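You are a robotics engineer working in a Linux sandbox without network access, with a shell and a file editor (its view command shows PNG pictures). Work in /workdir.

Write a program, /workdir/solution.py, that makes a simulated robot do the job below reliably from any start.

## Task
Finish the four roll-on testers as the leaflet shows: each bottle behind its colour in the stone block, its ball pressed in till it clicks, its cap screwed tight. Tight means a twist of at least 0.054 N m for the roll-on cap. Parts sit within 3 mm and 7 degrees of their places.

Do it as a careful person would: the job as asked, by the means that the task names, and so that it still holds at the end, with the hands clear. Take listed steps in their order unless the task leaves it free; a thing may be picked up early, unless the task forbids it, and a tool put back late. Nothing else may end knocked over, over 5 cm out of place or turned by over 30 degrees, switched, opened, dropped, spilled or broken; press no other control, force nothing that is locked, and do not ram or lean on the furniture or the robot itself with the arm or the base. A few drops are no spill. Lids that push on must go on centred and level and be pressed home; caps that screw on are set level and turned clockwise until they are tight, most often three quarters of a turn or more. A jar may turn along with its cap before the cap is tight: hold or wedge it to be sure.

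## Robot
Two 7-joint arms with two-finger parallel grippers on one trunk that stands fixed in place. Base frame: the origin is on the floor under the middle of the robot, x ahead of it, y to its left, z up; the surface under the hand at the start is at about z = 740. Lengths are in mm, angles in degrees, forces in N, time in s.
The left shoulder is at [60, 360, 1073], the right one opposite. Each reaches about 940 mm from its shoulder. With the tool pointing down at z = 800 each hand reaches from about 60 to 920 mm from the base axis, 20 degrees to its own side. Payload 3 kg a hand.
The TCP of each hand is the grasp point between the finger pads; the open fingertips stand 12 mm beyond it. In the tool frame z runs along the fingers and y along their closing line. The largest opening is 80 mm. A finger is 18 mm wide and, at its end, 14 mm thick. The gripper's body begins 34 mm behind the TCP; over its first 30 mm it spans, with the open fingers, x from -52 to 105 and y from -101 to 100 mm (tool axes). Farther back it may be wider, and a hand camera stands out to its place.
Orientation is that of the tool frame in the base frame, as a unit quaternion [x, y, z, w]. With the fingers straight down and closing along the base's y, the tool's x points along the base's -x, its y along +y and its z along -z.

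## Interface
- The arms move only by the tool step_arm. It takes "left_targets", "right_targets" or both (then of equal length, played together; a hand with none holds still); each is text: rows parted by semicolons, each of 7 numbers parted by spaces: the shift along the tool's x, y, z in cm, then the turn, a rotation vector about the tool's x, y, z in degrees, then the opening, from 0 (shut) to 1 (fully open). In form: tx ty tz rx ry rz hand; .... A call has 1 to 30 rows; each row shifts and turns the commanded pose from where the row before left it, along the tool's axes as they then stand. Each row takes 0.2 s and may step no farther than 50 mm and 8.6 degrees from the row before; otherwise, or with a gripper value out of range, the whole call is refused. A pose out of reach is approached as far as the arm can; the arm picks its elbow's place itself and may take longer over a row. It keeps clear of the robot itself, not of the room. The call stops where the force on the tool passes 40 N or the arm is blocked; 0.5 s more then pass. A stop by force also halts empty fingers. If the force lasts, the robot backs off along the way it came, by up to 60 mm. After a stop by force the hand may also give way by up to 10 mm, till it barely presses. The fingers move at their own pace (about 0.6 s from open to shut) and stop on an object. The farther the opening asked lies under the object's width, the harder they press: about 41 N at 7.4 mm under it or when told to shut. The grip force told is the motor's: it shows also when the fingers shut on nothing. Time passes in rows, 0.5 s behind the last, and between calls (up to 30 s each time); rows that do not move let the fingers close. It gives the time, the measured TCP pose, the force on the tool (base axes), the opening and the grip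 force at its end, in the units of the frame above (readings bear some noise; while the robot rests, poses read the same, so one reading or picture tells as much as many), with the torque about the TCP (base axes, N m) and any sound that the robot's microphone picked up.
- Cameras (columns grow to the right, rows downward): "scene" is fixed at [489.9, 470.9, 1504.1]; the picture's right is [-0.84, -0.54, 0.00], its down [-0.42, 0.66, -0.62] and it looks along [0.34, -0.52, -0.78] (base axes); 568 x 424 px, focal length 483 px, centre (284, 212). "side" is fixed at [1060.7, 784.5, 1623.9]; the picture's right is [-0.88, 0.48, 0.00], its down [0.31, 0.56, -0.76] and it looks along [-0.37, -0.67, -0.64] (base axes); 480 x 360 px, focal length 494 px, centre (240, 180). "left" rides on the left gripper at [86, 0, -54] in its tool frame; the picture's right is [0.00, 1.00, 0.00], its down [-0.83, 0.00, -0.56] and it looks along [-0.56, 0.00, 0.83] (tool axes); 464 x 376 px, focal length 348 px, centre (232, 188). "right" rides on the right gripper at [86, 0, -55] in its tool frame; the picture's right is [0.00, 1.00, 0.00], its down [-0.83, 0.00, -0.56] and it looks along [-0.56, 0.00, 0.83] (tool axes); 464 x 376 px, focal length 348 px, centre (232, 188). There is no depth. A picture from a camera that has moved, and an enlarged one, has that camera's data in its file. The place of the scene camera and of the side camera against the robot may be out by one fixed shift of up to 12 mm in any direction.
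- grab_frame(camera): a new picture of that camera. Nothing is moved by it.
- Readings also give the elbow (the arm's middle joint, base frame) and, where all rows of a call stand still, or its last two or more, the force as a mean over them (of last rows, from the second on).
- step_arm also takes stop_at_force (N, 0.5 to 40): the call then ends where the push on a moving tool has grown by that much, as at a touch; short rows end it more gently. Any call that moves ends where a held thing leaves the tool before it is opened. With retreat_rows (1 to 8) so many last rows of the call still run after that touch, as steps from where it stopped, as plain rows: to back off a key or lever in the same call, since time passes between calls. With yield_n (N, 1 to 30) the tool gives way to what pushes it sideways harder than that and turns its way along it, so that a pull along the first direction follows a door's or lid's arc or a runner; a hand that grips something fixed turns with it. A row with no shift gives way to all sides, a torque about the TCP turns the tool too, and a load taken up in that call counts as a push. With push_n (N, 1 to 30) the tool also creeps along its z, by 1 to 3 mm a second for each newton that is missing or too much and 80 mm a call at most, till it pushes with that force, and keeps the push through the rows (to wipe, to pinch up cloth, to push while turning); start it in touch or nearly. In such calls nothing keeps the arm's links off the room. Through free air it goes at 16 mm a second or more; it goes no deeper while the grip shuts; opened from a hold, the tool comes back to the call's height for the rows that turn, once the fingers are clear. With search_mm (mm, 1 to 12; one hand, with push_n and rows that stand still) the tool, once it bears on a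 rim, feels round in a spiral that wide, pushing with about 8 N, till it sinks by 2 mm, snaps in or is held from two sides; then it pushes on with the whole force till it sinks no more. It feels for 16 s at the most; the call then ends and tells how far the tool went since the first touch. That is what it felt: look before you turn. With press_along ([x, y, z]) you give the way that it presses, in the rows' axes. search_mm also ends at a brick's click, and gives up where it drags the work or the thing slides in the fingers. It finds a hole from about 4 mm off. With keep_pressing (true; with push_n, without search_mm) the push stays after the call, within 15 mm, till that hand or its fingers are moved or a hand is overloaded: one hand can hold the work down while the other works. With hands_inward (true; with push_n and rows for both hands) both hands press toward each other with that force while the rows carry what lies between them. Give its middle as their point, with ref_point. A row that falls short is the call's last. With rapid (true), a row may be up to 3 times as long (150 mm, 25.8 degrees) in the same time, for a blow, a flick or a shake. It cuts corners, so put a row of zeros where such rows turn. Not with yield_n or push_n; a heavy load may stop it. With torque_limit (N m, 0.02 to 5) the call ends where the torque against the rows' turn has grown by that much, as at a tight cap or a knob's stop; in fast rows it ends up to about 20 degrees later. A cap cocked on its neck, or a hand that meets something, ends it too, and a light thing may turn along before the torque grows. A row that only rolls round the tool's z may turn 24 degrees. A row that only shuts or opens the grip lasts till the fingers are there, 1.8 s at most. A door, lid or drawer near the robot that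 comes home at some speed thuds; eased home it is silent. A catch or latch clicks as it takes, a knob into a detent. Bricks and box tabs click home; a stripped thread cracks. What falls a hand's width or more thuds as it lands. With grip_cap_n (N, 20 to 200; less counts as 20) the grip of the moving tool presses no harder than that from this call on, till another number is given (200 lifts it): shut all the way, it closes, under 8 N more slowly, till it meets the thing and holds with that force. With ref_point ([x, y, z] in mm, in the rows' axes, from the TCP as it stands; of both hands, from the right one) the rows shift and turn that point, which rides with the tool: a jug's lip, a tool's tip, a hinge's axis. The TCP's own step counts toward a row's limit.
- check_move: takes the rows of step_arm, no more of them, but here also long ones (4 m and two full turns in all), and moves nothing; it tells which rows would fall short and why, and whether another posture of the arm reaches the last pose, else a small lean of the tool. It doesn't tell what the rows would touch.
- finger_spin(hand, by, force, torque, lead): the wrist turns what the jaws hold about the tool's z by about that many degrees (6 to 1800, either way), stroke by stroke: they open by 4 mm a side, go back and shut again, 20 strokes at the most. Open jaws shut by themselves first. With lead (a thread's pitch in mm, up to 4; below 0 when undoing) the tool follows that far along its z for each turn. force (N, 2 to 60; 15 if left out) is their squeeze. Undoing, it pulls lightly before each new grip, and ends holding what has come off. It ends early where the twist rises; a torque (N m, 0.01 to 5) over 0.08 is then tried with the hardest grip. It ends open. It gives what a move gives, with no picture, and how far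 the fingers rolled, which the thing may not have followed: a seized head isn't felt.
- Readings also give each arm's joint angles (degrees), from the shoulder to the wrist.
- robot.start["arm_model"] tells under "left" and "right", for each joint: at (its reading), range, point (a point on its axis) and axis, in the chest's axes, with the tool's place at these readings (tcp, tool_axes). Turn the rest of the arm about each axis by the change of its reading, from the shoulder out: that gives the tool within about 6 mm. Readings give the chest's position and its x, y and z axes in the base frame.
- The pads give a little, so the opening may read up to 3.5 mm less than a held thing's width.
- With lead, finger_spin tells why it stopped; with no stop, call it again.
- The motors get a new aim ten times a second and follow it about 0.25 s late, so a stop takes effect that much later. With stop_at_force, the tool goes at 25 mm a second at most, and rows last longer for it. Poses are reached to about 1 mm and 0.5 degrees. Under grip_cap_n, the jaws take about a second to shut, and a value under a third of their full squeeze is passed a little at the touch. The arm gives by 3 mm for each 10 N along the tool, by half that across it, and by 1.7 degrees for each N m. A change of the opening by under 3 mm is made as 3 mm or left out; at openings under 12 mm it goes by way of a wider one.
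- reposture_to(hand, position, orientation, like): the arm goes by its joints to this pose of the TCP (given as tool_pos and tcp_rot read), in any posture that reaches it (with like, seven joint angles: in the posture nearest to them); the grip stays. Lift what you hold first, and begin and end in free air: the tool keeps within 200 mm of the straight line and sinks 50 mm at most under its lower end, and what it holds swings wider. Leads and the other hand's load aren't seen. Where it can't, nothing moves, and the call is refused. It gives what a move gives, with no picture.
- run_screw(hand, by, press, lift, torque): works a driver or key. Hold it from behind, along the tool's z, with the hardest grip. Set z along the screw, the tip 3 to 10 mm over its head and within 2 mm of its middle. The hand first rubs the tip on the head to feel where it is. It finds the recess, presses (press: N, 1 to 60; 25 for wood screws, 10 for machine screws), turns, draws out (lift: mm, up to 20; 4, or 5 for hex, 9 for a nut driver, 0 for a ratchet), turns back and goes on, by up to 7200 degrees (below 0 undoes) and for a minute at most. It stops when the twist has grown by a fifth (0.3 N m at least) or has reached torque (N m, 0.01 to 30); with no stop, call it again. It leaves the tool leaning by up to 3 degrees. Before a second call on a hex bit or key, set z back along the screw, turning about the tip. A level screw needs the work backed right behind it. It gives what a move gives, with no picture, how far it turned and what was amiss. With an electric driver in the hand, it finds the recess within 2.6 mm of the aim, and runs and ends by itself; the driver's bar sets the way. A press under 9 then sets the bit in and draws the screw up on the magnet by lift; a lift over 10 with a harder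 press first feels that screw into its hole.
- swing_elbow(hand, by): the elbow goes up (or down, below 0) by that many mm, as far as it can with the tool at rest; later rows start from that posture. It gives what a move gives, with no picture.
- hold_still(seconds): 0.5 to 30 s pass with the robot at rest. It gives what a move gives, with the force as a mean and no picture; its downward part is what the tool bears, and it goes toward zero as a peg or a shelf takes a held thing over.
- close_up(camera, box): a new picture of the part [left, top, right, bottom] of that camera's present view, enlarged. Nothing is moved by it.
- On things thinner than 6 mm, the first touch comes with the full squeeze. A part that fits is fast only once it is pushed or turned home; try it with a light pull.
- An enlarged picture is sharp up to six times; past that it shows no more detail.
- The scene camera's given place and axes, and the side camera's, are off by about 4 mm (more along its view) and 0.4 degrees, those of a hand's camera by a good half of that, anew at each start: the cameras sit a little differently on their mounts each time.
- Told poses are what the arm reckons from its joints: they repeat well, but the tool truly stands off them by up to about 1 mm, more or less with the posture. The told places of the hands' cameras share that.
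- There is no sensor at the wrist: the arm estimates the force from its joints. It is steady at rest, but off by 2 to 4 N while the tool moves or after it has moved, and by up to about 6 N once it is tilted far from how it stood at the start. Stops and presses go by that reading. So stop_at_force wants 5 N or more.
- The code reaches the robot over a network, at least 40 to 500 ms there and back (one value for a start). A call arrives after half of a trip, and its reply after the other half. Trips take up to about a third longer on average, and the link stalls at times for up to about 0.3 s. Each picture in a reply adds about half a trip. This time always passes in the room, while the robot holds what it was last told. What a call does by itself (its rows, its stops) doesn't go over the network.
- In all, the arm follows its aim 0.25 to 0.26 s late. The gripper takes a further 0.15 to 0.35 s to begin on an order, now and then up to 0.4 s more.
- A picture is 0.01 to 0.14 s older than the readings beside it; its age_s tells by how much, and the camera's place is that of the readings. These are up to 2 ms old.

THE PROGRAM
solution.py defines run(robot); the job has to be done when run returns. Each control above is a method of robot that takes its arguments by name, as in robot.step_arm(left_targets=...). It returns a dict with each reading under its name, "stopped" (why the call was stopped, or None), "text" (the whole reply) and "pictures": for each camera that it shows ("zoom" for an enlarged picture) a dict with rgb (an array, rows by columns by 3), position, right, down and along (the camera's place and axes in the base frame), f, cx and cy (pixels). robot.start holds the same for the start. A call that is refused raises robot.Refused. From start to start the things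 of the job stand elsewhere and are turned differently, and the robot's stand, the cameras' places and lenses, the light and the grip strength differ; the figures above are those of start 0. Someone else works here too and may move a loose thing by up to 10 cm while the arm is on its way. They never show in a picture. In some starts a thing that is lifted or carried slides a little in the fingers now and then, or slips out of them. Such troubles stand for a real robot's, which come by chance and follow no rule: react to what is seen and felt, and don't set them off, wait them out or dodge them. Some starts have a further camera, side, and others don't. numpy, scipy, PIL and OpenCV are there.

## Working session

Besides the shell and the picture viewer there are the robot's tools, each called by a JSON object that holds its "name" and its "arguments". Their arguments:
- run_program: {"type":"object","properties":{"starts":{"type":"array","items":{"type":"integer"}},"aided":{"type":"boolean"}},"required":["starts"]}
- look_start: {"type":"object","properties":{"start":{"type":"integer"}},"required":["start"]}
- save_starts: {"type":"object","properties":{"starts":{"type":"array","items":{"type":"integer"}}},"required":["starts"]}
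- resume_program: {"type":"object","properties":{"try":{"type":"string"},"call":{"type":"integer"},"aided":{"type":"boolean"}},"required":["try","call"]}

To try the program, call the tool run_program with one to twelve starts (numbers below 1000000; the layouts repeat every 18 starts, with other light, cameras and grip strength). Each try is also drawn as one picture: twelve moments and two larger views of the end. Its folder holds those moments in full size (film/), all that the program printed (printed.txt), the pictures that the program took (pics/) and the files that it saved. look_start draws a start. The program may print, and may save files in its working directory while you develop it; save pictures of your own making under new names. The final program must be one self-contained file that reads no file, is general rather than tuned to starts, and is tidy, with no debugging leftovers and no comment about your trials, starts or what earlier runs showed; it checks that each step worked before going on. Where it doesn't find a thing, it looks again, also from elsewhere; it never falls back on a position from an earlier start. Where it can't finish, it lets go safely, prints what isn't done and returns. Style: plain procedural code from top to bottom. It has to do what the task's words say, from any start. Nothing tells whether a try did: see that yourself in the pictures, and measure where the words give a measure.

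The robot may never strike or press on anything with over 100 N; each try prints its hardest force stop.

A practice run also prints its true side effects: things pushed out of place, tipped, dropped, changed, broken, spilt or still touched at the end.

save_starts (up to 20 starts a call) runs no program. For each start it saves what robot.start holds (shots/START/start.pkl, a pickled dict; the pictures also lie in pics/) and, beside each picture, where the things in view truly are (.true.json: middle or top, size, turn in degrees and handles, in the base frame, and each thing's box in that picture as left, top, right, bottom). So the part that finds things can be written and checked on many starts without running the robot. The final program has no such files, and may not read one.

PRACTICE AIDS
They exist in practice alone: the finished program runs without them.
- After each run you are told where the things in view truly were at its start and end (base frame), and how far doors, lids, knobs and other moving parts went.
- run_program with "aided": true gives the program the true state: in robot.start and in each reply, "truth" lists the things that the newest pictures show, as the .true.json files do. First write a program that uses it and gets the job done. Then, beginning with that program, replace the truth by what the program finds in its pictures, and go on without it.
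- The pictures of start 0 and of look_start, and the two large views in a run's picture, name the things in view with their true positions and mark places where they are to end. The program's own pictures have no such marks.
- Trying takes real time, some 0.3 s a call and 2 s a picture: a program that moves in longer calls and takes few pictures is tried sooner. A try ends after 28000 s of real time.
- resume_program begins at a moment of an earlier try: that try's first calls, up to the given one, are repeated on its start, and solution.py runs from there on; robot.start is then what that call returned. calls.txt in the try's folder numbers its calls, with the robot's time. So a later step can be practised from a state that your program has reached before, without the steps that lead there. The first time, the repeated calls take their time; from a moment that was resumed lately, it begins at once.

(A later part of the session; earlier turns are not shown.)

```bash
cd /workdir && cat src/40_survey.py src/50_plan.py
```

```text
# ---------------------------------------------------------------- finding the things on the table

def spots_showing(views, surfaces, height_of, step):
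    """The points over the table at which the views mostly show one of these surfaces."""
    spots = grid(*[np.arange(low, high, step) for low, high in AREA], (0,))
    spots[:, 2] = height_of(spots)
    shown, seen = np.zeros((2, len(spots)))
    for view in views:
        rows, columns = pixels_of(view, spots)
        seen += view["open"][rows, columns]
        shown += view["open"][rows, columns] * sum(view["surfaces"][rows, columns, SURFACES.index(s)] for s in surfaces)
    return spots[shown > 0.5 * seen + 0.1]


def turned(spots, yaws, tilt=0):
    return np.column_stack([np.repeat(spots, len(yaws), 0), np.tile(yaws, len(spots)), np.full(len(spots) * len(yaws), tilt)])


def inside(pose, size, points, margin=0):
    return (np.abs(to_frame(pose, points)[..., :2]) < np.array(size[:2]) / 2 + margin).all(-1)


def ground(world, points):
    """The height of what lies under each point: the table, the block or the holder."""
    heights = np.full(len(points), world["table"])
    for name, size in (("block", BLOCK_SIZE), ("holder", HOLDER_SIZE)):
        if world[name] is not None:
            heights[inside(world[name], size, points, 3)] = world[name][2]
    return heights


def find_furniture(views, world):
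    """Finds the block, the leaflet and the holder; gives the views without the leaflet."""
    table = world["table"]
    spots = spots_showing(views, ("green",), lambda spots: table + BLOCK_SIZE[2], 7)
    poses = turned(spots, np.arange(-180, 180, 8))
    poses[:, :3] = to_base(poses, [-HOLES[1, 0], -PATCH_Y, 0])[:, 0]
    pose, score = best_match(views, "block", poses, 6, 6)
    world["block"] = pose if score > 0.5 else None
    beside_block = without(views, [dict(kind="block", pose=pose)]) if score > 0.5 else views
    spots = spots_showing(beside_block, ("pale",), lambda spots: table + 6, 9)
    spots = spots[match(beside_block, "leaflet foot", turned(spots, [-90])) > 0.3] - [0, 0, 6]
    pose, score = best_match(beside_block, "leaflet", turned(spots, np.arange(-135, -44, 3)), 8, 3)
    world["leaflet"] = pose if score > 0.45 else None
    if score > 0.45:
        views, beside_block = [without(some, [dict(kind="leaflet", pose=pose)]) for some in (views, beside_block)]
    spots = spots_showing(beside_block, ("holder", "orange", "pale"), lambda spots: table + HOLDER_SIZE[2], 6)
    pose, score = best_match(beside_block, "holder", turned(spots, np.arange(-180, 0, 6)), 5, 5)
    world["holder"] = pose if score > 0.4 else None
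    return views


def find_part(views, world, kind, colour=None):
    """The likeliest loose part of a kind, standing or lying, and its score."""
    shape, name = PARTS[kind], colour or kind
    surfaces = {"bottle": (colour, "pale", "dark"), "ball": ("pale",), "cap": ("dark",)}[kind]
    others = [part_prism(part) for part in world["loose"] + fitted_parts(world)]
    found = []
    for height, yaws, tilt in ((shape["length"] / 2, [0], 0),
                               (shape["radius"], np.arange(0, 180 if kind == "cap" else 360, 15), -90)):
        spots = spots_showing(views, surfaces, lambda spots: ground(world, spots) + height, 3)
        if kind == "bottle" and tilt:
            spots = spots[match(views, colour + " spot", turned(spots, [0])) > 0.1]
        if kind == "ball":
            spots = spots[~inside(world["block"], BLOCK_SIZE, spots, 12)]
        for thing in others:
            spots = spots[distance_to(thing, 0, spots[:, None] * [1, 1, 0]) > shape["radius"] - 4] if len(spots) else spots
        pose, score = best_match(views, name, turned(spots, yaws, tilt), 3, 12 * bool(tilt))
        found.append((score, pose))
    score, pose = max(found, key=lambda pair: pair[0])
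    return dict(kind=kind, colour=colour, pose=pose), score


def find_stacks(views, world):
    """Notes the parts that sit in or on their places without having been checked there."""
    for slot, stack in enumerate(world["stacks"]):
        for kind in PARTS:
            if (kind, slot) not in world["done"]:
                stack.pop(kind, None)
                seat = seat_pose(world, slot, kind)
                poses = seat + grid((-2, 0, 2), (-2, 0, 2), np.arange(0, 13, 2), (0,), (0,))
                sight = without(views, [part for part in fitted_parts(world) if part["colour"] != COLOURS[slot]])
                scores = match(sight, COLOURS[slot] + " in block" if kind == "bottle" else kind + " on bottle", poses)
                if scores.max() > 0.5:
                    stack[kind] = poses[scores.argmax(), 2] - seat[2]
                break


def find_parts(views, world):
    """Lists the loose parts that are still wanted, as far as they show."""
    find_stacks(views, world)
    world["loose"] = []
    world["bare"] = spots_showing(views, ("wood",), lambda spots: world["table"], 25)
    views = without(views, fitted_parts(world) + [dict(kind="patches", pose=world["block"])], 2)
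    if world["holder"] is not None:
        for socket in to_base(world["holder"], SOCKETS + [0, 0, PARTS["ball"]["length"] / 2 - STEM]):
            pose, score = best_match(views, "ball", turned(socket + grid((-3, 0, 3), (-3, 0, 3), (0,)), [0]), 2, 0)
            if score > 0.35:
                world["loose"].append(dict(kind="ball", colour=None, pose=pose))
        views = without(views, world["loose"], 2)
    for kind in ("bottle", "cap", "ball"):
        wanted = [slot for slot, stack in enumerate(world["stacks"]) if kind not in stack]
        for slot in wanted[sum(part["kind"] == kind for part in world["loose"]):]:
            part, score = find_part(views, world, kind, COLOURS[slot] if kind == "bottle" else None)
            if score > 0.35:
                world["loose"].append(part)
                views = without(views, [part], 2)


def missing_parts(world):
    return sum(len(PARTS) - len(stack) for stack in world["stacks"]) - len(world["loose"])
# ---------------------------------------------------------------- choosing how to hold a part

YAWS = np.arange(-240, 241, 15)
OPEN_BY = 14


def approach_opening(kind):
    return 2 * PARTS[kind]["radius"] + OPEN_BY


def pad_drop(tilt):
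    """How far the fingertips reach under the TCP."""
    return 12 * np.cos(np.radians(tilt)) + 9 * abs(np.sin(np.radians(tilt)))


def grasp_pose(part, yaw, tilt):
    """The tool's pose round a part, and the load that this grip gives."""
    shape, pose = PARTS[part["kind"]], part["pose"].copy()
    if lies(part):
        turns = round((yaw - pose[3]) / 180)
        pose[3:] = pose[3] + 180 * turns, wrap(pose[4] * (-1) ** turns)
        point = to_base(pose, [0, 0, shape["grip"] - 4])[0]
        point[2] = max(point[2], pose[2] - shape["radius"] + pad_drop(tilt) + 2.5)
    else:
        pose[3] = yaw
        point = pose[:3] + [0, 0, shape["grip"]]
        if part["kind"] == "ball":
            point[2] += pad_drop(tilt) - pad_drop(0)
    tool = np.array([*point, pose[3], tilt])
    return tool, dict(kind=part["kind"], offset=to_frame(tool, pose[:3]), tilt=pose[4] - tilt)


def release_pose(goal, load, yaw):
    """The tool's pose that brings a load to the goal."""
    tool = np.array([0, 0, 0, yaw, wrap(goal[4] - load["tilt"])], float)
    tool[:3] = goal[:3] - to_base(tool, load["offset"])[0]
    return tool


def backed_off(poses, rise):
    """Poses drawn back along the fingers till they stand higher by rise."""
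    axis = turn_of(poses)[..., 2]
    return poses + np.concatenate([axis * rise / axis[..., 2:], 0 * poses[..., 3:]], -1)


def look_rise(part):
    """How far over its grip the hand stands to look at a part."""
    return 50 if part["kind"] == "bottle" and not lies(part) else 38


def place_rise(kind):
    """How far over its place a held part waits while the hand looks."""
    return {"bottle": HOLE_DEPTH, "ball": STEM, "cap": 25}[kind] + 28


def sight_costs(world, waiting, part, but):
    """What it costs that the hand's camera sees a part past other things, or too steeply to see its side."""
    foot = np.append(part["pose"][:2], min(part["pose"][2], world["table"] + 35))
    sights = to_base(waiting, CAMERA @ FINGERS_DOWN) - foot
    lines = foot + sights * np.linspace(0.2, 0.7, 8)[:, None]
    hidden = sum(0.8 * np.maximum(12 - distance_to(thing, world["table"], lines), 0) for thing in obstacles(world, but))
    return hidden + (not lies(part)) * np.maximum(elevation(sights[:, 0]) - 64, 0)


def pose_costs(rig, hand, world, poses, part, but, rise, load=None):
    """What speaks against each pose round a part (infinite where it cannot be), and against the view from over it."""
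    waiting = backed_off(poses, rise)
    room = np.minimum(slack(rig, hand, poses), slack(rig, hand, waiting))
    costs = np.full((2, len(poses)), np.inf)
    inside = room > 0
    if inside.any():
        poses, waiting, opening = poses[inside], waiting[inside], approach_opening(part["kind"])
        gaps = np.minimum(clearances(rig, hand, world, poses, opening, but),
                          clearances(rig, hand, world, waiting, opening, but, load))
        if abs(poses[0, 4]) > 10:
            gaps = np.minimum(gaps, clearances(rig, hand, world, (poses + waiting) / 2, opening, but))
        tight = np.where(gaps > 1.8, 3 * np.maximum(20 / np.maximum(gaps, 1) - 1, 0), np.inf).sum(1)
        wound = SIDE[hand] * (poses[:, 3] - bearing(poses[:, :3] - rig["shoulder"][hand]))
        awkward = 0.4 * np.maximum(30 - room[inside], 0) + 0.01 * np.abs(wound)
        tilted = 0.15 * np.abs(poses[:, 4]) + 0.003 * poses[:, 4] ** 2
        failed = sum(12 * (apart(poses, pose) < 40) * (np.abs(poses[:, 3] - pose[3]) < 25) for pose in rig["shunned"])
        costs[:, inside] = tight + awkward + tilted, sight_costs(world, waiting, part, but) + failed
    return costs


def grasp_options(rig, hand, world, part, tilts=None):
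    """For each tilt and way of holding: the tool's poses, their costs and the load."""
    if lies(part):
        choices = [(part["pose"][3] + flip + np.array([-360, 0, 360]), tilt) for flip in (0, 180)
                   for tilt in tilts or range(-50, 36, 5)]
    else:
        choices = [(YAWS, tilt) for tilt in tilts or (0, 8, -8, 16, -16, 24, -24, 32, -32, 45, -45)]
    for yaws, tilt in choices:
        poses, loads = zip(*[grasp_pose(part, yaw, tilt) for yaw in yaws])
        costs = pose_costs(rig, hand, world, np.array(poses), part, [part], look_rise(part))
        if np.isfinite(costs).any():
            yield np.array(poses), costs, loads[0]


def release_options(rig, hand, world, load, goal, but):
    yaws = YAWS
    if abs(goal[4]) == 90:
        goal = facing_as(goal, load)
        yaws = goal[3] + np.array([-360, 0, 360])
    poses = np.array([release_pose(goal, load, yaw) for yaw in yaws])
    if abs(poses[0, 4]) > 65:
        return poses, np.full(len(poses), np.inf)
    placed = dict(kind=load["kind"], pose=goal)
    return poses, pose_costs(rig, hand, world, poses, placed, but + [placed], place_rise(load["kind"]), load).sum(0)


def plans_for(rig, world, part, goals, tilts=None):
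    """Ways to take the part to one of the goals, the best first."""
    plans = []
    for hand in HANDS:
        for grasps, grasp_costs, load in grasp_options(rig, hand, world, part, tilts):
            for goal in goals:
                releases, release_costs = release_options(rig, hand, world, load, goal, [part])
                costs = grasp_costs.sum(0)[:, None] + release_costs + 0.01 * np.abs(grasps[:, None, 3] - releases[:, 3])
                costs += 0.02 * np.maximum(-SIDE[hand] * (part["pose"][1] + goal[1]), 0)
                for _ in range(3):
                    i, j = np.unravel_index(costs.argmin(), costs.shape)
                    if np.isfinite(costs[i, j]):
                        plans.append(dict(cost=costs[i, j], hand=hand, grasp=grasps[i], release=releases[j],
                                          load=load, goal=goal))
                    costs[max(i - 1, 0):i + 2, max(j - 1, 0):j + 2] = np.inf
    return sorted(plans, key=lambda plan: plan["cost"])


def free_spots(world, part):
    """A few bare places with much room round them, well within reach."""
    spots = world["bare"][(np.abs(world["bare"][:, 0] - 560) < 100) & (np.abs(world["bare"][:, 1]) < 340)]
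    room = np.full(len(spots), 160.0)
    for thing in obstacles(world, [part]):
        local = np.abs(to_frame(thing["pose"], spots)[:, :2])
        room = np.minimum(room, np.linalg.norm(np.maximum(local - thing["half"], 0), axis=1) - thing["radius"])
    worth, chosen = room - 0.1 * apart(spots, part["pose"]), []
    while len(chosen) < 3 and len(spots) and worth.max() > 0:
        chosen.append(spots[worth.argmax()])
        worth[apart(spots, chosen[-1]) < 70] = 0
    return chosen


def halfway_goals(rig, world, part):
    """Places on the table from which a part is easier to take to its seat than from where it is."""
    shape = PARTS[part["kind"]]
    if not lies(part) and abs(part["pose"][4]) < 90:
        return [np.array([*spot + [0, 0, shape["length"] / 2], 0, 0]) for spot in free_spots(world, part)]
    if not lies(part):
        return [np.array([*spot + [0, 0, 15], 0, tilt]) for spot in free_spots(world, part) for tilt in (-110, 110)]
    rated = []
    rest = dict(world, loose=[each for each in world["loose"] if each is not part])
    for spot in free_spots(world, part):
        for yaw in range(-180, 180, 30):
            laid = dict(part, pose=np.array([*spot + [0, 0, shape["radius"]], yaw, -90]))
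            costs = [costs[0].min() for hand in HANDS for _, costs, load in grasp_options(rig, hand, rest, laid, [-40])
                     if abs(load["tilt"]) < 60]
            rated.append((min(costs, default=np.inf), laid["pose"]))
    return [pose for cost, pose in sorted(rated, key=lambda pair: pair[0])[:4] if np.isfinite(cost)]


def facing_as(goal, load):
    """A lying goal, written with the tilt that the load has."""
    same = goal[4] * load["tilt"] > 0
    return goal if same else goal * [1, 1, 1, 1, -1] + [0, 0, 0, 180, 0]


def first_reachable(rig, world, part, plans):
    for plan in plans[:8]:
        hand, kind = plan["hand"], part["kind"]
        park(rig, other(hand), world)
        look, waiting = backed_off(plan["grasp"], look_rise(part)), backed_off(plan["release"], place_rise(kind))
        way = route(rig, hand, world, tool_pose(rig, hand), look) + [plan["grasp"]]
        way += route(rig, hand, world, plan["grasp"], waiting, plan["load"]) + [plan["release"]]
        if can_reach(rig, hand, way):
            return plan
    return None


def choose_plan(rig, world, part, seat):
    """Straight to the seat where that is easy, else by way of the table."""
    direct = plans_for(rig, world, part, [seat])
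    plan = first_reachable(rig, world, part, [plan for plan in direct if plan["cost"] < 60 or part.get("shifted")])
    if plan is None:
        tilts = None if abs(part["pose"][4]) > 135 else (0, -15, 15, -30)
        plan = first_reachable(rig, world, part, plans_for(rig, world, part, halfway_goals(rig, world, part), tilts))
    plan = plan or first_reachable(rig, world, part, [plan for plan in direct if plan["cost"] >= 60])
    if plan is None:
        raise Trouble(f"no hand has room to take the {part['kind']}")
    return plan


def best_arc(rig, world, part, counts):
    """Chooses an arc of so many poses round a part in the block.

    Gives the hand, the arc in clockwise order, and the pose over it with the best view."""
    arcs = []
    for hand in HANDS:
        far = apart(tool_pose(rig, hand), part["pose"]) > 150
        for poses, costs, _ in grasp_options(rig, hand, world, part):
            for count in counts:
                room, sight = np.lib.stride_tricks.sliding_window_view(costs, count, 1)
                totals = room.max(1) + sight.min(1) + 200 / count + 3 * far
                first = totals.argmin()
                look = backed_off(poses[first + sight[first].argmin()], look_rise(part))
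                arcs.append((totals[first], hand, poses[first:first + count][::-1], look))
    for cost, hand, arc, look in sorted(arcs, key=lambda arc: arc[0])[:24:3]:
        if np.isfinite(cost):
            park(rig, other(hand), world)
            if can_reach(rig, hand, route(rig, hand, world, tool_pose(rig, hand), look) + [arc[0], arc[-1]]):
                return hand, arc, look
    raise Trouble(f"no hand has room round the {part['kind']}")
```

```bash
cd /workdir && cat src/60_skills.py src/70_run.py
```

```text
# ---------------------------------------------------------------- looking round

SURVEY_POSES = [(600, 150, 340, 0, -22), (460, 190, 340, 0, 0), PARKED]
FURTHER_POSES = [(520, 60, 260, -30, -35), (500, 330, 300, 20, -35), (660, 300, 280, 0, -15), (660, 40, 240, -40, -15)]


def take_view(rig, hand, around=None):
    """A new view from the hand's camera; with around, an enlarged one of the 40 mm round that point of a view."""
    robot, tool, opening = rig["robot"], tool_pose(rig, hand), reading(rig, hand, "opening")
    if around is None:
        picture = robot.grab_frame(camera=hand)["pictures"][hand]
        if rig["tint"][hand] is None:
            rig["tint"][hand] = wood_tint([picture])
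        return make_view(picture, rig["mount"][hand], rig["tint"][hand], tool, opening)
    view, point = around
    size = np.array(view["open"].shape[::-1])
    half = size / size[1] * max(25 * view["focal"] / np.linalg.norm(point - view["position"]), 35)
    middle = np.clip(project(view, point), half, size - half)
    picture = robot.close_up(camera=hand, box=[int(edge) for edge in (*middle - half, *middle + half)])["pictures"]["zoom"]
    return make_view(picture, rig["mount"][hand], None, tool, opening)


def views_from(rig, hand, world, poses):
    """Views from those of the poses that the hand can safely take."""
    park(rig, other(hand), world)
    rig["opening"][hand] = 80.0
    views = []
    for pose in poses:
        if slack(rig, hand, pose) > 0 and clearances(rig, hand, world, pose, 80).min() > 12:
            if can_reach(rig, hand, route(rig, hand, world, tool_pose(rig, hand), pose)):
                travel(rig, hand, world, pose, tolerance=5)
                views.append(take_view(rig, hand))
    return views


def set_up_camera(rig, hand, world, far_views):
    """Finds how the camera really sits on the hand, from views of the block all round."""
    block = world["block"]
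    outward = bearing(block[:3] - rig["shoulder"][hand])
    poses = [backed_off(np.array([*block[:3], outward + SIDE[hand] * turn, tilt]), 112)
             for turn, tilt in ((70, 0), (0, 22), (0, -18), (-80, 0), (-150, -15), (-160, 0))]
    mount, block = fit_mount(views_from(rig, hand, world, poses) + far_views, block)
    rig["mount"][hand] = mount
    return block[2] - BLOCK_SIZE[2]


def survey(rig, world):
    """Finds everything on the table, looking from further places while something is missing."""
    views = {hand: [] for hand in HANDS}
    for poses in (SURVEY_POSES, FURTHER_POSES):
        for hand in sorted(HANDS, key=lambda hand: abs(tool_pose(rig, hand)[1])):
            views[hand] += views_from(rig, hand, world, [mirrored(hand, world, pose) for pose in poses])
        sight = find_furniture(sum(views.values(), []), world)
        if world["block"] is None:
            continue
        if not world["set_up"]:
            world["table"] = np.mean([set_up_camera(rig, hand, world, views[hand]) for hand in HANDS[::-1]])
            world["set_up"] = True
            views = {hand: [mounted(view, rig["mount"][hand]) for view in views[hand]] for hand in HANDS}
            sight = find_furniture(sum(views.values(), []), world)
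        find_parts(sight, world)
        if missing_parts(world) <= 0 and world["leaflet"] is not None:
            return
    if world["block"] is None:
        raise Trouble("the block is nowhere to be seen")


def examine(rig, hand, world, part):
    """Takes a close look at a loose part and corrects its pose, a cap's ends included."""
    view = take_view(rig, hand)
    pose, quality = locate(view, part, part["colour"] or part["kind"], 9, ground(world, part["pose"][None, :3])[0] - 0.5)
    if quality < 0.4:
        raise Trouble(f"the {part['kind']} is not where it was seen")
    if part["kind"] == "cap":
        upper, lower = rib_run(view, pose)
        if lower - upper < 0.4:
            view = take_view(rig, hand, (view, pose[:3]))
            pose = fit(view, dict(part, pose=pose), (1, 1, 0.3, 3 * lies(part), 0), (1, 0.6))[0]
            upper, lower = rib_run(view, pose)
            if upper - lower > (0.15 if lies(part) else 0.4):
                pose[4] = wrap(pose[4] + 180)
            elif lies(part) and lower - upper < 0.15:
                raise Trouble("it does not show which end of the cap is shut")
    part["pose"] = pose


def sight_block(view, world):
    """Corrects the block's pose from a close view; tells whether it showed there."""
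    sight = without([view], fitted_parts(world), 2)[0]
    poses = world["block"] + grid((-5, 0, 5), (-5, 0, 5), (0,), (-3, 0, 3), (0,))
    pose, score = best_match([sight], "block", poses, 3, 2)
    if score < 0.35 or view["position"][2] < pose[2] + 85:
        return False
    pose, quality, _ = fit(sight, dict(kind="block", pose=pose), (3, 3, 0.7, 2, 0),
                           expected=np.array([*pose[:2], world["table"] + BLOCK_SIZE[2], *pose[3:]]))
    if quality > 0.4:
        world["block"] = pose
    return quality > 0.4


def sight_bottle(view, world, slot):
    """The pose of a bottle in the block, from a close view. A flat view is not trusted with its distance."""
    sight_block(view, world)
    seat = seat_pose(world, slot, "bottle")
    others = [part for part in fitted_parts(world) if part["colour"] == COLOURS[slot] and part["kind"] != "bottle"]
    pose, quality = locate(without([view], others, 2)[0], dict(kind="bottle", pose=seat), COLOURS[slot] + " in block",
                           4, world["block"][2] + 1)
    if quality < 0.35:
        raise Trouble("the bottle is not where it was seen")
    sight = view["position"] - seat[:3]
    if elevation(sight) < 40:
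        pose[:2] -= sight[:2] * ((pose - seat)[:2] @ sight[:2]) / (sight[:2] @ sight[:2])
    return pose


# ---------------------------------------------------------------- handling parts

def downward(rig, hand):
    return Rotation.from_quat(reading(rig, hand, "tcp_rot")).inv().apply([0, 0, -1]).round(4).tolist()


def feel_to(rig, hand, pose, force):
    """Goes slowly toward a pose till something is felt; tells whether it was."""
    stopped = play(rig, hand, rows_along(rig, hand, between(tool_pose(rig, hand), [pose], 5, 2)), stop_at_force=force)
    check_hold(rig, hand)
    return bool(stopped)


def press(rig, hand, force, rows, **options):
    """Plays rows while pushing straight down, then eases the push off."""
    play(rig, hand, rows, push_n=force, press_along=downward(rig, hand), **options)
    if force > 10:
        play(rig, hand, still(5), push_n=1.5, press_along=downward(rig, hand))
    check_hold(rig, hand)


def holds(rig, hand, kind):
    return -5 < reading(rig, hand, "opening") - 2 * PARTS[kind]["radius"] < 1.5


def check_hold(rig, hand):
    load = rig["load"][hand]
    if load is not None and not holds(rig, hand, load["kind"]):
        raise Trouble(f"the {load['kind']} is not in the fingers")


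def lift(rig, hand, rise):
    stopped = play(rig, hand, rows_up(rig, hand, rise, 12))
    check_hold(rig, hand)
    if stopped:
        raise Trouble(f"the {hand} arm was stopped: {stopped}")


def close_on(rig, hand, grasp, load):
    """Brings the open fingers round a part and shuts them on it."""
    if feel_to(rig, hand, grasp, 8) and np.linalg.norm((tool_pose(rig, hand) - grasp)[:3]) > 3:
        raise Trouble(f"the fingers met something on the way to the {load['kind']}")
    set_opening(rig, hand, 0)
    rig["load"][hand] = load
    check_hold(rig, hand)


def let_go(rig, hand):
    kind, rig["load"][hand] = rig["load"][hand]["kind"], None
    set_opening(rig, hand, approach_opening(kind))


def pick_up(rig, world, part, seat):
    """Takes a loose part off its place; gives the plan for it."""
    for _ in range(4):
        plan = choose_plan(rig, world, part, seat)
        hand, planned = plan["hand"], part["pose"]
        rig["opening"][hand] = approach_opening(part["kind"])
        travel(rig, hand, world, backed_off(plan["grasp"], look_rise(part)), tolerance=2)
        examine(rig, hand, world, part)
        if apart(part["pose"], planned) < 4 and np.abs(wrap(part["pose"] - planned)[3:]).max() < 8:
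            break
    else:
        raise Trouble(f"the {part['kind']} shows in another pose at each look")
    grasp, load = grasp_pose(part, *plan["grasp"][3:])
    move(rig, hand, [backed_off(grasp, look_rise(part) - 8)])
    close_on(rig, hand, grasp, load)
    world["loose"] = [each for each in world["loose"] if each is not part]
    lift(rig, hand, 15)
    return plan


def sight_load(rig, hand, view):
    """Corrects the pose of the part in the fingers from a view of it."""


def set_down(rig, hand, world, part, goal, release):
    """Puts the held part on the table."""
    travel(rig, hand, world, backed_off(release, place_rise(part["kind"])), tolerance=2)
    sight_load(rig, hand, take_view(rig, hand))
    load = rig["load"][hand]
    release = release_pose(facing_as(goal, load) if abs(goal[4]) == 90 else goal, load, release[3])
    move(rig, hand, [release + UP * 10], tolerance=2)
    feel_to(rig, hand, release - UP * 4, 5)
    let_go(rig, hand)
    move(rig, hand, [backed_off(tool_pose(rig, hand), look_rise(part))], tolerance=3)
    world["loose"].append(dict(part, pose=goal, shifted=True))


def aim(rig, hand, world, slot, yaw):
    """Holds the part over its seat and looks at both; gives the tool's pose that would bring it home."""
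    kind = rig["load"][hand]["kind"]
    seat = seat_pose(world, slot, kind)
    for _ in range(3):
        waiting = backed_off(release_pose(seat, rig["load"][hand], yaw), place_rise(kind))
        travel(rig, hand, world, waiting, tolerance=2)
        view = take_view(rig, hand)
        sight_load(rig, hand, view)
        view = without([view], [dict(kind=kind, pose=held_pose(tool_pose(rig, hand), rig["load"][hand]))], 3)[0]
        if kind != "bottle":
            seat[:2] = sight_bottle(view, world, slot)[:2]
        elif sight_block(view, world):
            seat = seat_pose(world, slot, kind)
        else:
            raise Trouble("the block is not where it was seen")
        release = release_pose(seat, rig["load"][hand], yaw)
        if np.abs(backed_off(release, place_rise(kind)) - waiting).max() < 5:
            return release
    raise Trouble(f"the {kind} does not come to rest over its place")


def put_in(rig, hand, world, slot, yaw):
    """Lowers the held part into or onto its seat, feeling round for the way in where it meets a rim."""
    kind = rig["load"][hand]["kind"]
    entry, inside = {"bottle": (HOLE_DEPTH, 11), "ball": (STEM, 5.5), "cap": (25, THREAD_RISE + 3)}[kind]
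    for search in (3, 5, 7):
        release = aim(rig, hand, world, slot, yaw)
        move(rig, hand, [release + UP * (entry + 12), release + UP * (entry + 5)], tolerance=0.6)
        feel_to(rig, hand, release - UP * 5, 6)
        if tool_pose(rig, hand)[2] - release[2] > inside:
            press(rig, hand, 9, still(2), search_mm=search)
        if tool_pose(rig, hand)[2] - release[2] < inside:
            return
        lift(rig, hand, entry + 20)
    raise Trouble(f"the {kind} does not go into its place")


def bring(rig, world, kind, slot):
    """Takes a loose part of this kind to a slot and presses it in; gives the hand, which then stands over it."""
    for _ in range(4):
        parts = [part for part in world["loose"] if part["kind"] == kind and part["colour"] in (None, COLOURS[slot])]
        if not parts:
            raise Trouble(f"no {kind} is to be seen")
        seat = seat_pose(world, slot, kind)
        part = min(parts, key=lambda part: apart(part["pose"], seat) + 300 * lies(part) - 1000 * ("shifted" in part))
        plan = pick_up(rig, world, part, seat)
        hand = plan["hand"]
        if plan["goal"] is seat:
            break
        set_down(rig, hand, world, part, plan["goal"], plan["release"])
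    else:
        raise Trouble(f"the {kind} cannot be brought to its place")
    rig["clicked"] = False
    put_in(rig, hand, world, slot, plan["release"][3])
    world["stacks"][slot][kind] = THREAD_RISE if kind == "cap" else 0
    if kind != "cap":
        press(rig, hand, {"bottle": 12, "ball": 28}[kind], still(5))
    let_go(rig, hand)
    lift(rig, hand, 12)
    move(rig, hand, [backed_off(tool_pose(rig, hand), 38)], tolerance=3)
    return hand


def sits_home(rig, hand, world, kind, slot):
    """Looks whether the bottle stands in its hole, or whether a ball that has clicked shows on it."""
    view = take_view(rig, hand)
    bottle = sight_bottle(view, world, slot)
    if kind == "bottle":
        return apart(bottle, seat_pose(world, slot, kind)) < 2.5
    ball = bottle + UP * (PARTS["ball"]["seat"] - PARTS["bottle"]["seat"])
    return rig["clicked"] and match([view], "ball on bottle", ball[None])[0] > 0.5


def look_from(rig, hand, world, look, slot):
    """Takes the hand to a pose over a bottle in the block; gives the bottle's pose and the view."""
    travel(rig, hand, world, look, tolerance=2)
    view = take_view(rig, hand)
    return sight_bottle(view, world, slot), view


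def tap(rig, hand, look, bottle, kind, force):
    """Presses shut fingertips on the top part of a tester; gives how far that stands over its seat."""
    top = bottle[2] + PARTS[kind]["seat"] - PARTS["bottle"]["seat"] + PARTS[kind]["length"] / 2
    touch = np.array([*bottle[:2], top + pad_drop(look[4]), *look[3:]])
    set_opening(rig, hand, 0)
    move(rig, hand, [touch + UP * 20], tolerance=1)
    touched = feel_to(rig, hand, touch - UP * 9, 5)
    if touched and force:
        press(rig, hand, force, still(6))
    rise = tool_pose(rig, hand)[2] - touch[2]
    lift(rig, hand, 25)
    if not touched:
        raise Trouble(f"the {kind} is not in its place")
    return rise


def push_home(rig, world, kind, slot):
    """Presses a bottle or a ball down that may stand too high in its place."""
    part = dict(kind=kind, pose=seat_pose(world, slot, kind))
    hand, _, look = best_arc(rig, world, part, [1])
    rig["opening"][hand] = approach_opening(kind)
    bottle, _ = look_from(rig, hand, world, look, slot)
    rise = tap(rig, hand, look, bottle, kind, 30)
    if abs(rise) > 2.5:
        raise Trouble(f"the {kind} stands {rise:.1f} mm off its height")


def label_shades(view, pose):
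    """The colours round the side of a bottle's label that faces the camera."""
    angles = np.radians(bearing(to_frame(pose, view["position"])) + np.arange(-70, 71, 10))
    points = np.stack(np.broadcast_arrays(10 * np.cos(angles), 10 * np.sin(angles), np.arange(-12, 10)[:, None]), -1)
    return view["surfaces"][(*pixels_of(view, to_base(pose, points)), SURFACES.index("pale"))].mean(0)


def turn_cap(rig, hand, arc, bottle, angle):
    """Turns a cap clockwise, stroke by stroke, while pressing its bottle on the seat to keep that from turning."""
    cap = dict(kind="cap", pose=bottle + UP * (PARTS["cap"]["seat"] - PARTS["bottle"]["seat"] + 1))
    grasp, load = grasp_pose(cap, *arc[0, 3:])
    strokes = int(np.ceil(angle / (arc[0, 3] - arc[-1, 3])))
    move(rig, hand, [backed_off(grasp, look_rise(cap) - 8)])
    for _ in range(strokes):
        close_on(rig, hand, grasp, load)
        start = tool_pose(rig, hand)
        press(rig, hand, 28, rows_along(rig, hand, between(start, [start - [0, 0, 0, angle / strokes, 0]], 10, 8)))
        if start[3] - tool_pose(rig, hand)[3] < angle / strokes - 10:
            raise Trouble("the hand was held up while it turned the cap")
        let_go(rig, hand)
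        move(rig, hand, [grasp + UP * 6], tolerance=2.5)
    lift(rig, hand, 25)


def screw_tight(rig, world, slot):
    """A cap is tight when it is down and a further turn drags the pressed bottle round with it."""
    part = dict(kind="cap", pose=seat_pose(world, slot, "cap"))
    hand, arc, look = best_arc(rig, world, part, range(4, 17))
    rig["opening"][hand] = approach_opening("cap")
    bottle, _ = look_from(rig, hand, world, look, slot)
    turn_cap(rig, hand, arc, bottle, THREAD_TURN)
    bottle, view = look_from(rig, hand, world, look, slot)
    for _ in range(6):
        before = label_shades(view, bottle)
        turn_cap(rig, hand, arc, bottle, 130)
        bottle, view = look_from(rig, hand, world, look, slot)
        if np.abs(label_shades(view, bottle) - before).sum() > 2.5:
            break
    else:
        raise Trouble("the cap does not come to a stop")
    rise = tap(rig, hand, look, bottle, "cap", 0)
    if rise > 2.5:
        raise Trouble(f"the cap stands {rise:.1f} mm too high")


def finish(rig, world, kind, slot):
    """Does one step for one tester and checks it."""
    hand = None if kind in world["stacks"][slot] else bring(rig, world, kind, slot)
    if kind == "cap":
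        screw_tight(rig, world, slot)
    elif hand is None or not sits_home(rig, hand, world, kind, slot):
        push_home(rig, world, kind, slot)


def free_hands(rig, world):
    """Puts down what a hand still holds, and lifts both hands clear."""
    for hand in HANDS:
        load = rig["load"][hand]
        if load is not None and holds(rig, hand, load["kind"]):
            part = dict(kind=load["kind"], colour=None, pose=held_pose(tool_pose(rig, hand), load))
            if not any(apart(part["pose"], fitted["pose"]) < 6 and fitted["kind"] == part["kind"] for fitted in fitted_parts(world)):
                lay_aside(rig, hand, world, part)
        if rig["load"][hand] is not None:
            let_go(rig, hand)
        rise = world["table"] + 150 - tool_pose(rig, hand)[2]
        if rise > 0:
            play(rig, hand, rows_up(rig, hand, rise, 20))


def lay_aside(rig, hand, world, part):
    """Puts the held part on a bare place, standing or lying as the grip allows."""
    load, shape = rig["load"][hand], PARTS[part["kind"]]
    options = []
    for spot in free_spots(world, part):
        goals = [np.array([*spot + [0, 0, shape["length"] / 2], 0, tilt]) for tilt in (0, 180)]
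        goals += [np.array([*spot + [0, 0, shape["radius"]], yaw, 90]) for yaw in range(-180, 180, 45)]
        for goal in goals:
            poses, costs = release_options(rig, hand, world, load, goal, [])
            options.append((costs.min(), goal, poses[costs.argmin()]))
    for cost, goal, release in sorted(options, key=lambda option: option[0])[:6]:
        way = route(rig, hand, world, tool_pose(rig, hand), backed_off(release, place_rise(part["kind"])), load)
        if np.isfinite(cost) and can_reach(rig, hand, way + [release]):
            set_down(rig, hand, world, part, goal, release)
            return
    raise Trouble(f"there is no place to put the {part['kind']} down")
# ---------------------------------------------------------------- the job

def run(robot):
    rig = make_rig(robot)
    world = dict(table=740.0, block=None, holder=None, leaflet=None, loose=[], bare=np.zeros((0, 3)),
                 stacks=[{} for _ in COLOURS], done=set(), set_up=False)
    known = False
    for kind in PARTS:
        for slot, colour in enumerate(COLOURS):
            earlier = list(PARTS)[:list(PARTS).index(kind)]
            for _ in range(5 if all((each, slot) in world["done"] for each in earlier) else 0):
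                try:
                    if not known:
                        free_hands(rig, world)
                        survey(rig, world)
                    known = False
                    finish(rig, world, kind, slot)
                except (Trouble, robot.Refused) as trouble:
                    print(f"{colour} tester, {kind}: {trouble}")
                    rig["shunned"] += [tool_pose(rig, hand) for hand in HANDS]
                    continue
                world["done"].add((kind, slot))
                world["stacks"][slot][kind] = 0
                known = True
                break
    try:
        free_hands(rig, world)
        for hand in HANDS:
            park(rig, hand, world)
    except (Trouble, robot.Refused) as trouble:
        print(f"while clearing the hands: {trouble}")
    undone = [f"{colour} {kind}" for kind in PARTS for slot, colour in enumerate(COLOURS) if (kind, slot) not in world["done"]]
    print("Not done: " + ", ".join(undone) if undone else "All four testers are finished.")
```

```bash
cd /workdir && cat dev/log.py dev/tw.py dev/x1.py dev/p.sh dev/build.py dev/ed.py dev/show.py; ls runs | tail -20; nproc; free -g
```

```text
import pickle,sys,traceback,copy
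np.set_printoptions(precision=1,suppress=True,linewidth=200)
LOG=[]; CTX={}; TROUBLES=[]
_print=print
def print(*a,**k):
    if a and isinstance(a[0],str) and (' tester, ' in a[0] or a[0].startswith(('Not done','All four','while'))) and 'sep' not in k: TROUBLES.append('#%d %s'%(CTX['spy'].n,a[0][:110]))
    _print(*a,**k)
class Spy:
    def __init__(s,r): s.r=r; s.start=r.start; s.Refused=r.Refused; s.n=0; s.truth=r.start.get('truth')
    def __getattr__(s,name):
        f=getattr(s.r,name)
        def call(**k):
            s.n+=1; r=f(**k); s.last=r
            if r.get('truth') is not None: s.truth=r['truth']
            if 'right_elbow' in r and r['right_elbow'][1]<CTX.get('elb',(0,))[0]: CTX['elb']=r['right_elbow'][1],s.n
            fr=[x.name for x in traceback.extract_stack()[:-1] if x.name not in('call','play','run','_run','<module>','wrapped')][-3:]
            if name in('grab_frame','close_up'):
                rig=CTX['rig']; h=k['camera']; w=CTX.get('world')
                LOG.append(dict(tag=fr[-2],n=s.n,hand=h,zoom=name=='close_up',pic=r['pictures']['zoom' if name=='close_up' else h],truth=r.get('truth'),tool=tool_pose(rig,h),opening=float(reading(rig,h,'opening')),load=copy.deepcopy(rig['load'][h]),mount=rig['mount'][h].copy(),tint=rig['tint'][h],world=copy.deepcopy({a:b for a,b in w.items() if a!='bare'})))
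                ld=rig['load'][h]
                if ld is not None and r.get('truth'):
                    hp=held_pose(tool_pose(rig,h),ld); t=nearest(hp,ld['kind'])
                    if t: print('    held: true-believed in tool frame',to_frame(tool_pose(rig,h),np.array(t['centre']))-ld['offset'],'tilt',t['tilt'],'believed %.0f'%hp[4])
            elif name=='step_arm':
                h='left' if 'left_targets' in k else 'right'
                opt={a:b for a,b in k.items() if 'targets' not in a and a!='press_along'}
                if (opt and k.get('push_n')!=1.5 and 'close_on' not in fr and 'turn_cap' not in fr) or r['stopped'] or r.get('heard') or VERBOSE: print('  #%d %.0fs %s %s'%(s.n,r['clock'],'>'.join(fr),h[0]),opt or '',r[h+'_tool_pos'],'F',r[h+'_ft_force'],'g',r[h+'_opening'],(r['stopped'] or '')[:110],r.get('heard') or '')
            elif name=='reposture_to': print('  #%d reposture'%s.n,k['hand'],np.array(k['like']),'->',r[k['hand']+'_joint angles'],r['stopped'] or '')
            elif name=='check_move' and 'fall short' in r['text']: print('  #%d check_move:'%s.n,r['text'][:170])
            return r
        return call
VERBOSE=False
def nearest(pose,kind):
    T=[t for t in (CTX['spy'].truth or []) if (true_part(t) or {}).get('kind')==kind]
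    return min(T,key=lambda t:np.linalg.norm(np.array(t['centre'])-pose[:3])) if T else None
def watch(name,after):
    f=globals()[name]
    def wrapped(*a,**k):
        r=f(*a,**k); after(r,*a,**k); return r
    globals()[name]=wrapped
def vs(pose,kind):
    t=nearest(pose,kind); return 'err %s tilt %s'%(pose[:3]-t['centre'],t['tilt']) if t else ''
watch('make_rig',lambda r,*a:CTX.update(rig=r))
_free=free_hands
def free_hands(rig,world): CTX['world']=world; return _free(rig,world)
watch('survey',lambda r,rig,w:print('#%d SURVEY table %.1f'%(CTX['spy'].n,w['table']),'block',w['block'],'holder',w['holder'],'leaflet',w['leaflet'],'missing',missing_parts(w),w['stacks'],'\n     ',*['%s%s'%(p['colour'] or p['kind'],p['pose'].round().astype(int)) for p in w['loose']]))
watch('set_up_camera',lambda r,rig,h,*a:print('mount',h,rig['mount'][h],'table %.1f'%r))
watch('choose_plan',lambda p,rig,w,part,seat:print('#%d plan'%CTX['spy'].n,part['colour'] or part['kind'],p['hand'],'cost %.0f'%p['cost'],p['grasp'],p['release'],'' if p['goal'] is seat else 'RELAY'))
watch('best_arc',lambda r,*a:print('#%d arc'%CTX['spy'].n,r[0],r[1][0],r[1][-1,3],'look',r[2][3]))
watch('locate',lambda r,v,p,name,*a:print('    locate',name,r[0],'moved',(r[0]-p['pose'])[:4],'q %.2f'%r[1],vs(r[0],p['kind'])))
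watch('rib_run',lambda r,*a:print('    ribs %.2f %.2f'%tuple(r)))
watch('sight_block',lambda r,v,w:print('    block',r,w['block']))

watch('aim',lambda r,*a:print('    release',r))
watch('sits_home',lambda r,rig,h,w,kind,slot:print('    sits_home',kind,slot,r))
watch('tap',lambda r,rig,h,look,b,kind,f:print('    tap',kind,'rise %.1f'%r,'tilt',look[4],'true z',(nearest(b+UP*39,kind) or {}).get('centre')))
watch('label_shades',lambda r,*a:print('    label',(r*10).astype(int)))
_run=run
def run(robot):
    spy=CTX['spy']=Spy(robot)
    try: _run(spy)
    except Exception: traceback.print_exc(file=sys.stdout)
    print('elbow min y',CTX.get('elb'))
    print('calls',spy.n)
    pickle.dump(dict(log=LOG),open('data.pkl','wb'))
    print('-'*2600); print(*TROUBLES[-6:],sep='\n')
NAMES={'lave':'purple','mint':'green','cale':'orange','rose':'pink'}
def true_part(t):
    n=t['name']; c=np.array(t['centre'],float)
    pose=np.array([*c,t['yaw'],-t['tilt']],float)
    if 'roll-on bottle' in n: return dict(kind='bottle',colour=NAMES[n[:4]],pose=pose)
    if n=='roller ball': return dict(kind='ball',colour=None,pose=pose)
    if n=='roll-on cap': return dict(kind='cap',colour=None,pose=pose)
def true_world(T):
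    w=dict(table=740.,block=None,holder=None,leaflet=None,loose=[],stacks=[{} for _ in range(4)])
    for t in T:
        n=t['name']; c=np.array(t['centre'],float); p=true_part(t)
        if p:
            if p['kind']=='cap' and p['pose'][2]<760: p['pose'][2]=750.4 if t['tilt']>45 else 754.5
            w['loose'].append(p)
        elif 'block' in n: w['block']=np.array([*c[:2],768,t['yaw'],0])
        elif 'holder' in n: w['holder']=np.array([*c[:2],762,t['yaw'],0])
        elif 'leaflet' in n: w['leaflet']=np.array([*to_base([*c[:2],740,t['yaw'],0],[0,-96.5,0])[0],t['yaw'],0])
    return w
np.set_printoptions(precision=1,suppress=True,linewidth=200)
def run(robot):
    rig=make_rig(robot); h='right'; rig['opening'][h]=35.
    S=dict(rel=0,last=None)
    def tr():
        r=robot.grab_frame(camera=h); near=lambda n:[t for t in r['truth'] if n in t['name'] and np.hypot(t['centre'][0]-548,t['centre'][1]-15)<20][0]
        c,b=near('roll-on cap'),near('mint roll'); now=np.array([c['yaw'],b['yaw']])
        d=wrap(now-S['last']) if S['last'] is not None else now*0; S['last']=now; S['rel']+=d[0]-d[1]
        return 'cap %d bottle %d rel %d z %d tilt %d'%(*d,S['rel'],c['centre'][2],c['tilt'])
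    bottle=np.array([547.8,15,784.8,0,0]); cap=dict(kind='cap',pose=bottle+UP*40)
    grasp,load=grasp_pose(cap,45,0); tr()
    move(rig,h,[backed_off(grasp,30)])
    for p in [4]*2+[0]*10+[4,4,8,8,12,12,16,16,20,20,28,28]:
        feel_to(rig,h,grasp,8); rig['opening'][h]=0; play(rig,h,still(3),grip_cap_n=20); start=tool_pose(rig,h); g=reading(rig,h,'opening'),reading(rig,h,'grasp_force')
        rows=rows_along(rig,h,between(start,[start-[0,0,0.6*(p==0),72,0]],10,8))
        if p:
            play(rig,h,rows,push_n=p,press_along=downward(rig,h)); F=reading(rig,h,'ft_force'); dz=tool_pose(rig,h)[2]-start[2]
            play(rig,h,still(5),push_n=1.5,press_along=downward(rig,h)); 
        else: play(rig,h,rows); F=reading(rig,h,'ft_force'); dz=0
        set_opening(rig,h,35); print(p,'g %.1f %.0f'%g,F,'dz %.1f'%dz,tr())
        move(rig,h,[grasp+UP*6],tolerance=2.5)
    print('-'*2400)
#!/bin/bash
# p.sh RUN [from-regex]
grep -v '^\.*$' /workdir/runs/$1/printed.txt | grep -v 'close_on>feel_to.*g [0-9.]* *$' | sed -e "s/the force on the tool changed.*/touch/; s/stopped in row [0-9]* ([a-z]* hand): //; s/; the commanded.*//; s/{'stop_at_force': \([0-9]*\)}/sf\1/; s/{'push_n': \([0-9]*\)}/p\1/; s/finish>//; s/bring>//; s/  */ /g" | awk -v r="${2:-.}" '$0~r{f=1} f' | cut -c1-${3:-170}
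import sys,glob
def build(extra=(),out='solution.py',skip=()):
    parts=[open(f).read().rstrip('\n') for f in sorted(glob.glob('/workdir/src/*.py')) if not any(k in f for k in skip)]+[open(f).read().rstrip('\n') for f in extra]
    open('/workdir/'+out,'w').write('\n\n\n'.join(parts)+'\n')
if __name__=='__main__': build(sys.argv[1:])
def sub(f,a,b,n=1):
    s=open('/workdir/src/'+f).read(); assert s.count(a)>=1,(f,a); open('/workdir/src/'+f,'w').write(s.replace(a,b,n))
def redef(f,name,new):
    import re
    s=open('/workdir/src/'+f).read(); m=re.search(r'^def %s\(.*?(?=^\S|\Z)'%name,s,re.S|re.M); assert m,name
    tail='\n\n\n' if m.end()<len(s) else '\n'
    open('/workdir/src/'+f,'w').write(s[:m.start()]+(new.strip('\n')+tail if new.strip() else '')+s[m.end():])
from lib import *
def mont(ims,cols,f='/workdir/view/a.png',scale=1):
    h=max(i.shape[0] for i in ims); w=max(i.shape[1] for i in ims); rows=-(-len(ims)//cols)
    M=np.zeros((rows*h,cols*w,3),np.uint8)
    for k,i in enumerate(ims): M[k//cols*h:k//cols*h+i.shape[0],k%cols*w:k%cols*w+i.shape[1]]=i
    if scale!=1: M=cv2.resize(M,None,fx=scale,fy=scale,interpolation=cv2.INTER_AREA if scale<1 else cv2.INTER_CUBIC)
    save(f,M)
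def data(run): return pickle.load(open(f'/workdir/runs/{run}/data.pkl','rb'))
if __name__=='__main__':
    d=data(sys.argv[1]); tags=sys.argv[2].split(',')
    mont([e['pic']['rgb'] for e in d['log'] if e['tag'] in tags],int(sys.argv[3]),scale=float(sys.argv[4]))
def view_of(e): return make_view(e['pic'],e['mount'],None if e['zoom'] else e['tint'],e['tool'],e['opening'])
def overlay(view,things,floor=0,scale=2,crop=None):
    im=cv2.resize(view['rgb'].clip(0,255).astype(np.uint8),None,fx=scale,fy=scale,interpolation=cv2.INTER_CUBIC)
    im=(255*(im/255.)**0.7).astype(np.uint8)
    for k,t in enumerate(things):
        try: _,px,_=visible_outline(view,t,floor)
        except Trouble: continue
        for p in px: cv2.circle(im,tuple(int(c) for c in p*scale),1,[(0,255,0),(255,0,0),(0,200,255)][k%3],-1)
    if crop:
        c=(project(view,things[0]['pose'][:3])*scale).astype(int); h=int(crop*scale)
        im=cv2.copyMakeBorder(im,h,h,h,h,0)[max(c[1],0):max(c[1],0)+2*h,max(c[0],0):max(c[0],0)+2*h]
    return im
011_start5
013_start1
013_start20
013_start4
014_start9
015_start9
016_start9
017_start14
017_start9
018_start14
019_start14
020_start0
020_start1
020_start12
020_start3
020_start6
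020_start8
021_start3
022_start3
023_start3
2
               total        used        free      shared  buff/cache   available
Mem:               3           0           3           0           0           3
Swap:              0           0           0
```

```bash
cd /workdir && cat runs/023_start3/printed.txt | cut -c1-220 | tail -70
```

```text
4 g 20.0 20 [ 3.3 -0.5  1.3] dz -0.9 cap -71 bottle -2 rel -69 z 829 tilt 0
4 g 20.0 18 [ 1.8 -0.9  3.7] dz -0.7 cap -71 bottle -5 rel -135 z 829 tilt 0
0 g 20.3 18 [2.3 0.6 2. ] dz 0.0 cap -72 bottle -38 rel -169 z 828 tilt 0
0 g 20.3 18 [ 1.8 -0.5  1.2] dz 0.0 cap -72 bottle -23 rel -218 z 828 tilt 0
0 g 20.0 18 [ 2.9 -0.7  2.1] dz 0.0 cap -72 bottle -19 rel -271 z 828 tilt 0
0 g 20.3 18 [1.6 0.7 0.5] dz 0.0 cap -72 bottle -49 rel -294 z 827 tilt 0
0 g 20.0 20 [0.5 1.  2.6] dz 0.0 cap -72 bottle -20 rel -346 z 827 tilt 0
0 g 20.3 18 [0.3 0.1 1.7] dz 0.0 cap -71 bottle -56 rel -361 z 827 tilt 0
0 g 20.0 18 [ 2.1  0.  -0.3] dz 0.0 cap -72 bottle -60 rel -373 z 827 tilt 0
0 g 20.0 18 [0.8 0.2 1.4] dz 0.0 cap -72 bottle -56 rel -389 z 827 tilt 0
0 g 20.0 18 [-0.1  0.2  2.1] dz 0.0 cap -72 bottle -7 rel -454 z 826 tilt 0
0 g 20.0 17 [ 1.4 -1.8  2.7] dz 0.0 cap -72 bottle -16 rel -510 z 826 tilt 0
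4 g 20.0 18 [ 2.  -1.6  4. ] dz -0.8 cap -72 bottle -5 rel -577 z 825 tilt 0
4 g 20.0 18 [ 0.5 -0.8  2.1] dz -0.7 cap -72 bottle -3 rel -646 z 825 tilt 0
8 g 20.0 18 [ 0.6 -2.1  9.5] dz -0.8 cap -72 bottle -12 rel -706 z 824 tilt 0
8 g 20.0 18 [0.4 1.1 6.3] dz -0.2 cap -72 bottle -72 rel -706 z 824 tilt 0
12 g 20.0 18 [-1.7 -1.7 13.5] dz -0.9 cap -72 bottle -64 rel -714 z 824 tilt 0
12 g 20.0 18 [-1.  -1.5 12.5] dz -0.4 cap -71 bottle -71 rel -714 z 824 tilt 0
16 g 20.0 18 [ 1.1 -2.4 15.1] dz -1.9 cap -71 bottle -65 rel -720 z 824 tilt 0
16 g 20.0 19 [ 0.4 -3.7 16.4] dz -0.8 cap -73 bottle -73 rel -720 z 824 tilt 0
20 g 20.0 19 [ 0.4 -3.9 18.5] dz -1.2 cap -71 bottle -71 rel -720 z 824 tilt 0
20 g 20.0 19 [ 0.4 -3.7 17.1] dz -3.2 cap -68 bottle -68 rel -720 z 824 tilt 0
28 g 20.3 18 [-2.2 -6.8 29.3] dz -5.3 cap -64 bottle -64 rel -720 z 824 tilt 0
28 g 20.6 20 [-2.  -8.3 27.3] dz -5.9 cap -61 bottle -62 rel -719 z 824 tilt 5
----------------------------------------------------------------------------------------------------------------------------------------------------------------------------------------------------------------------------
```

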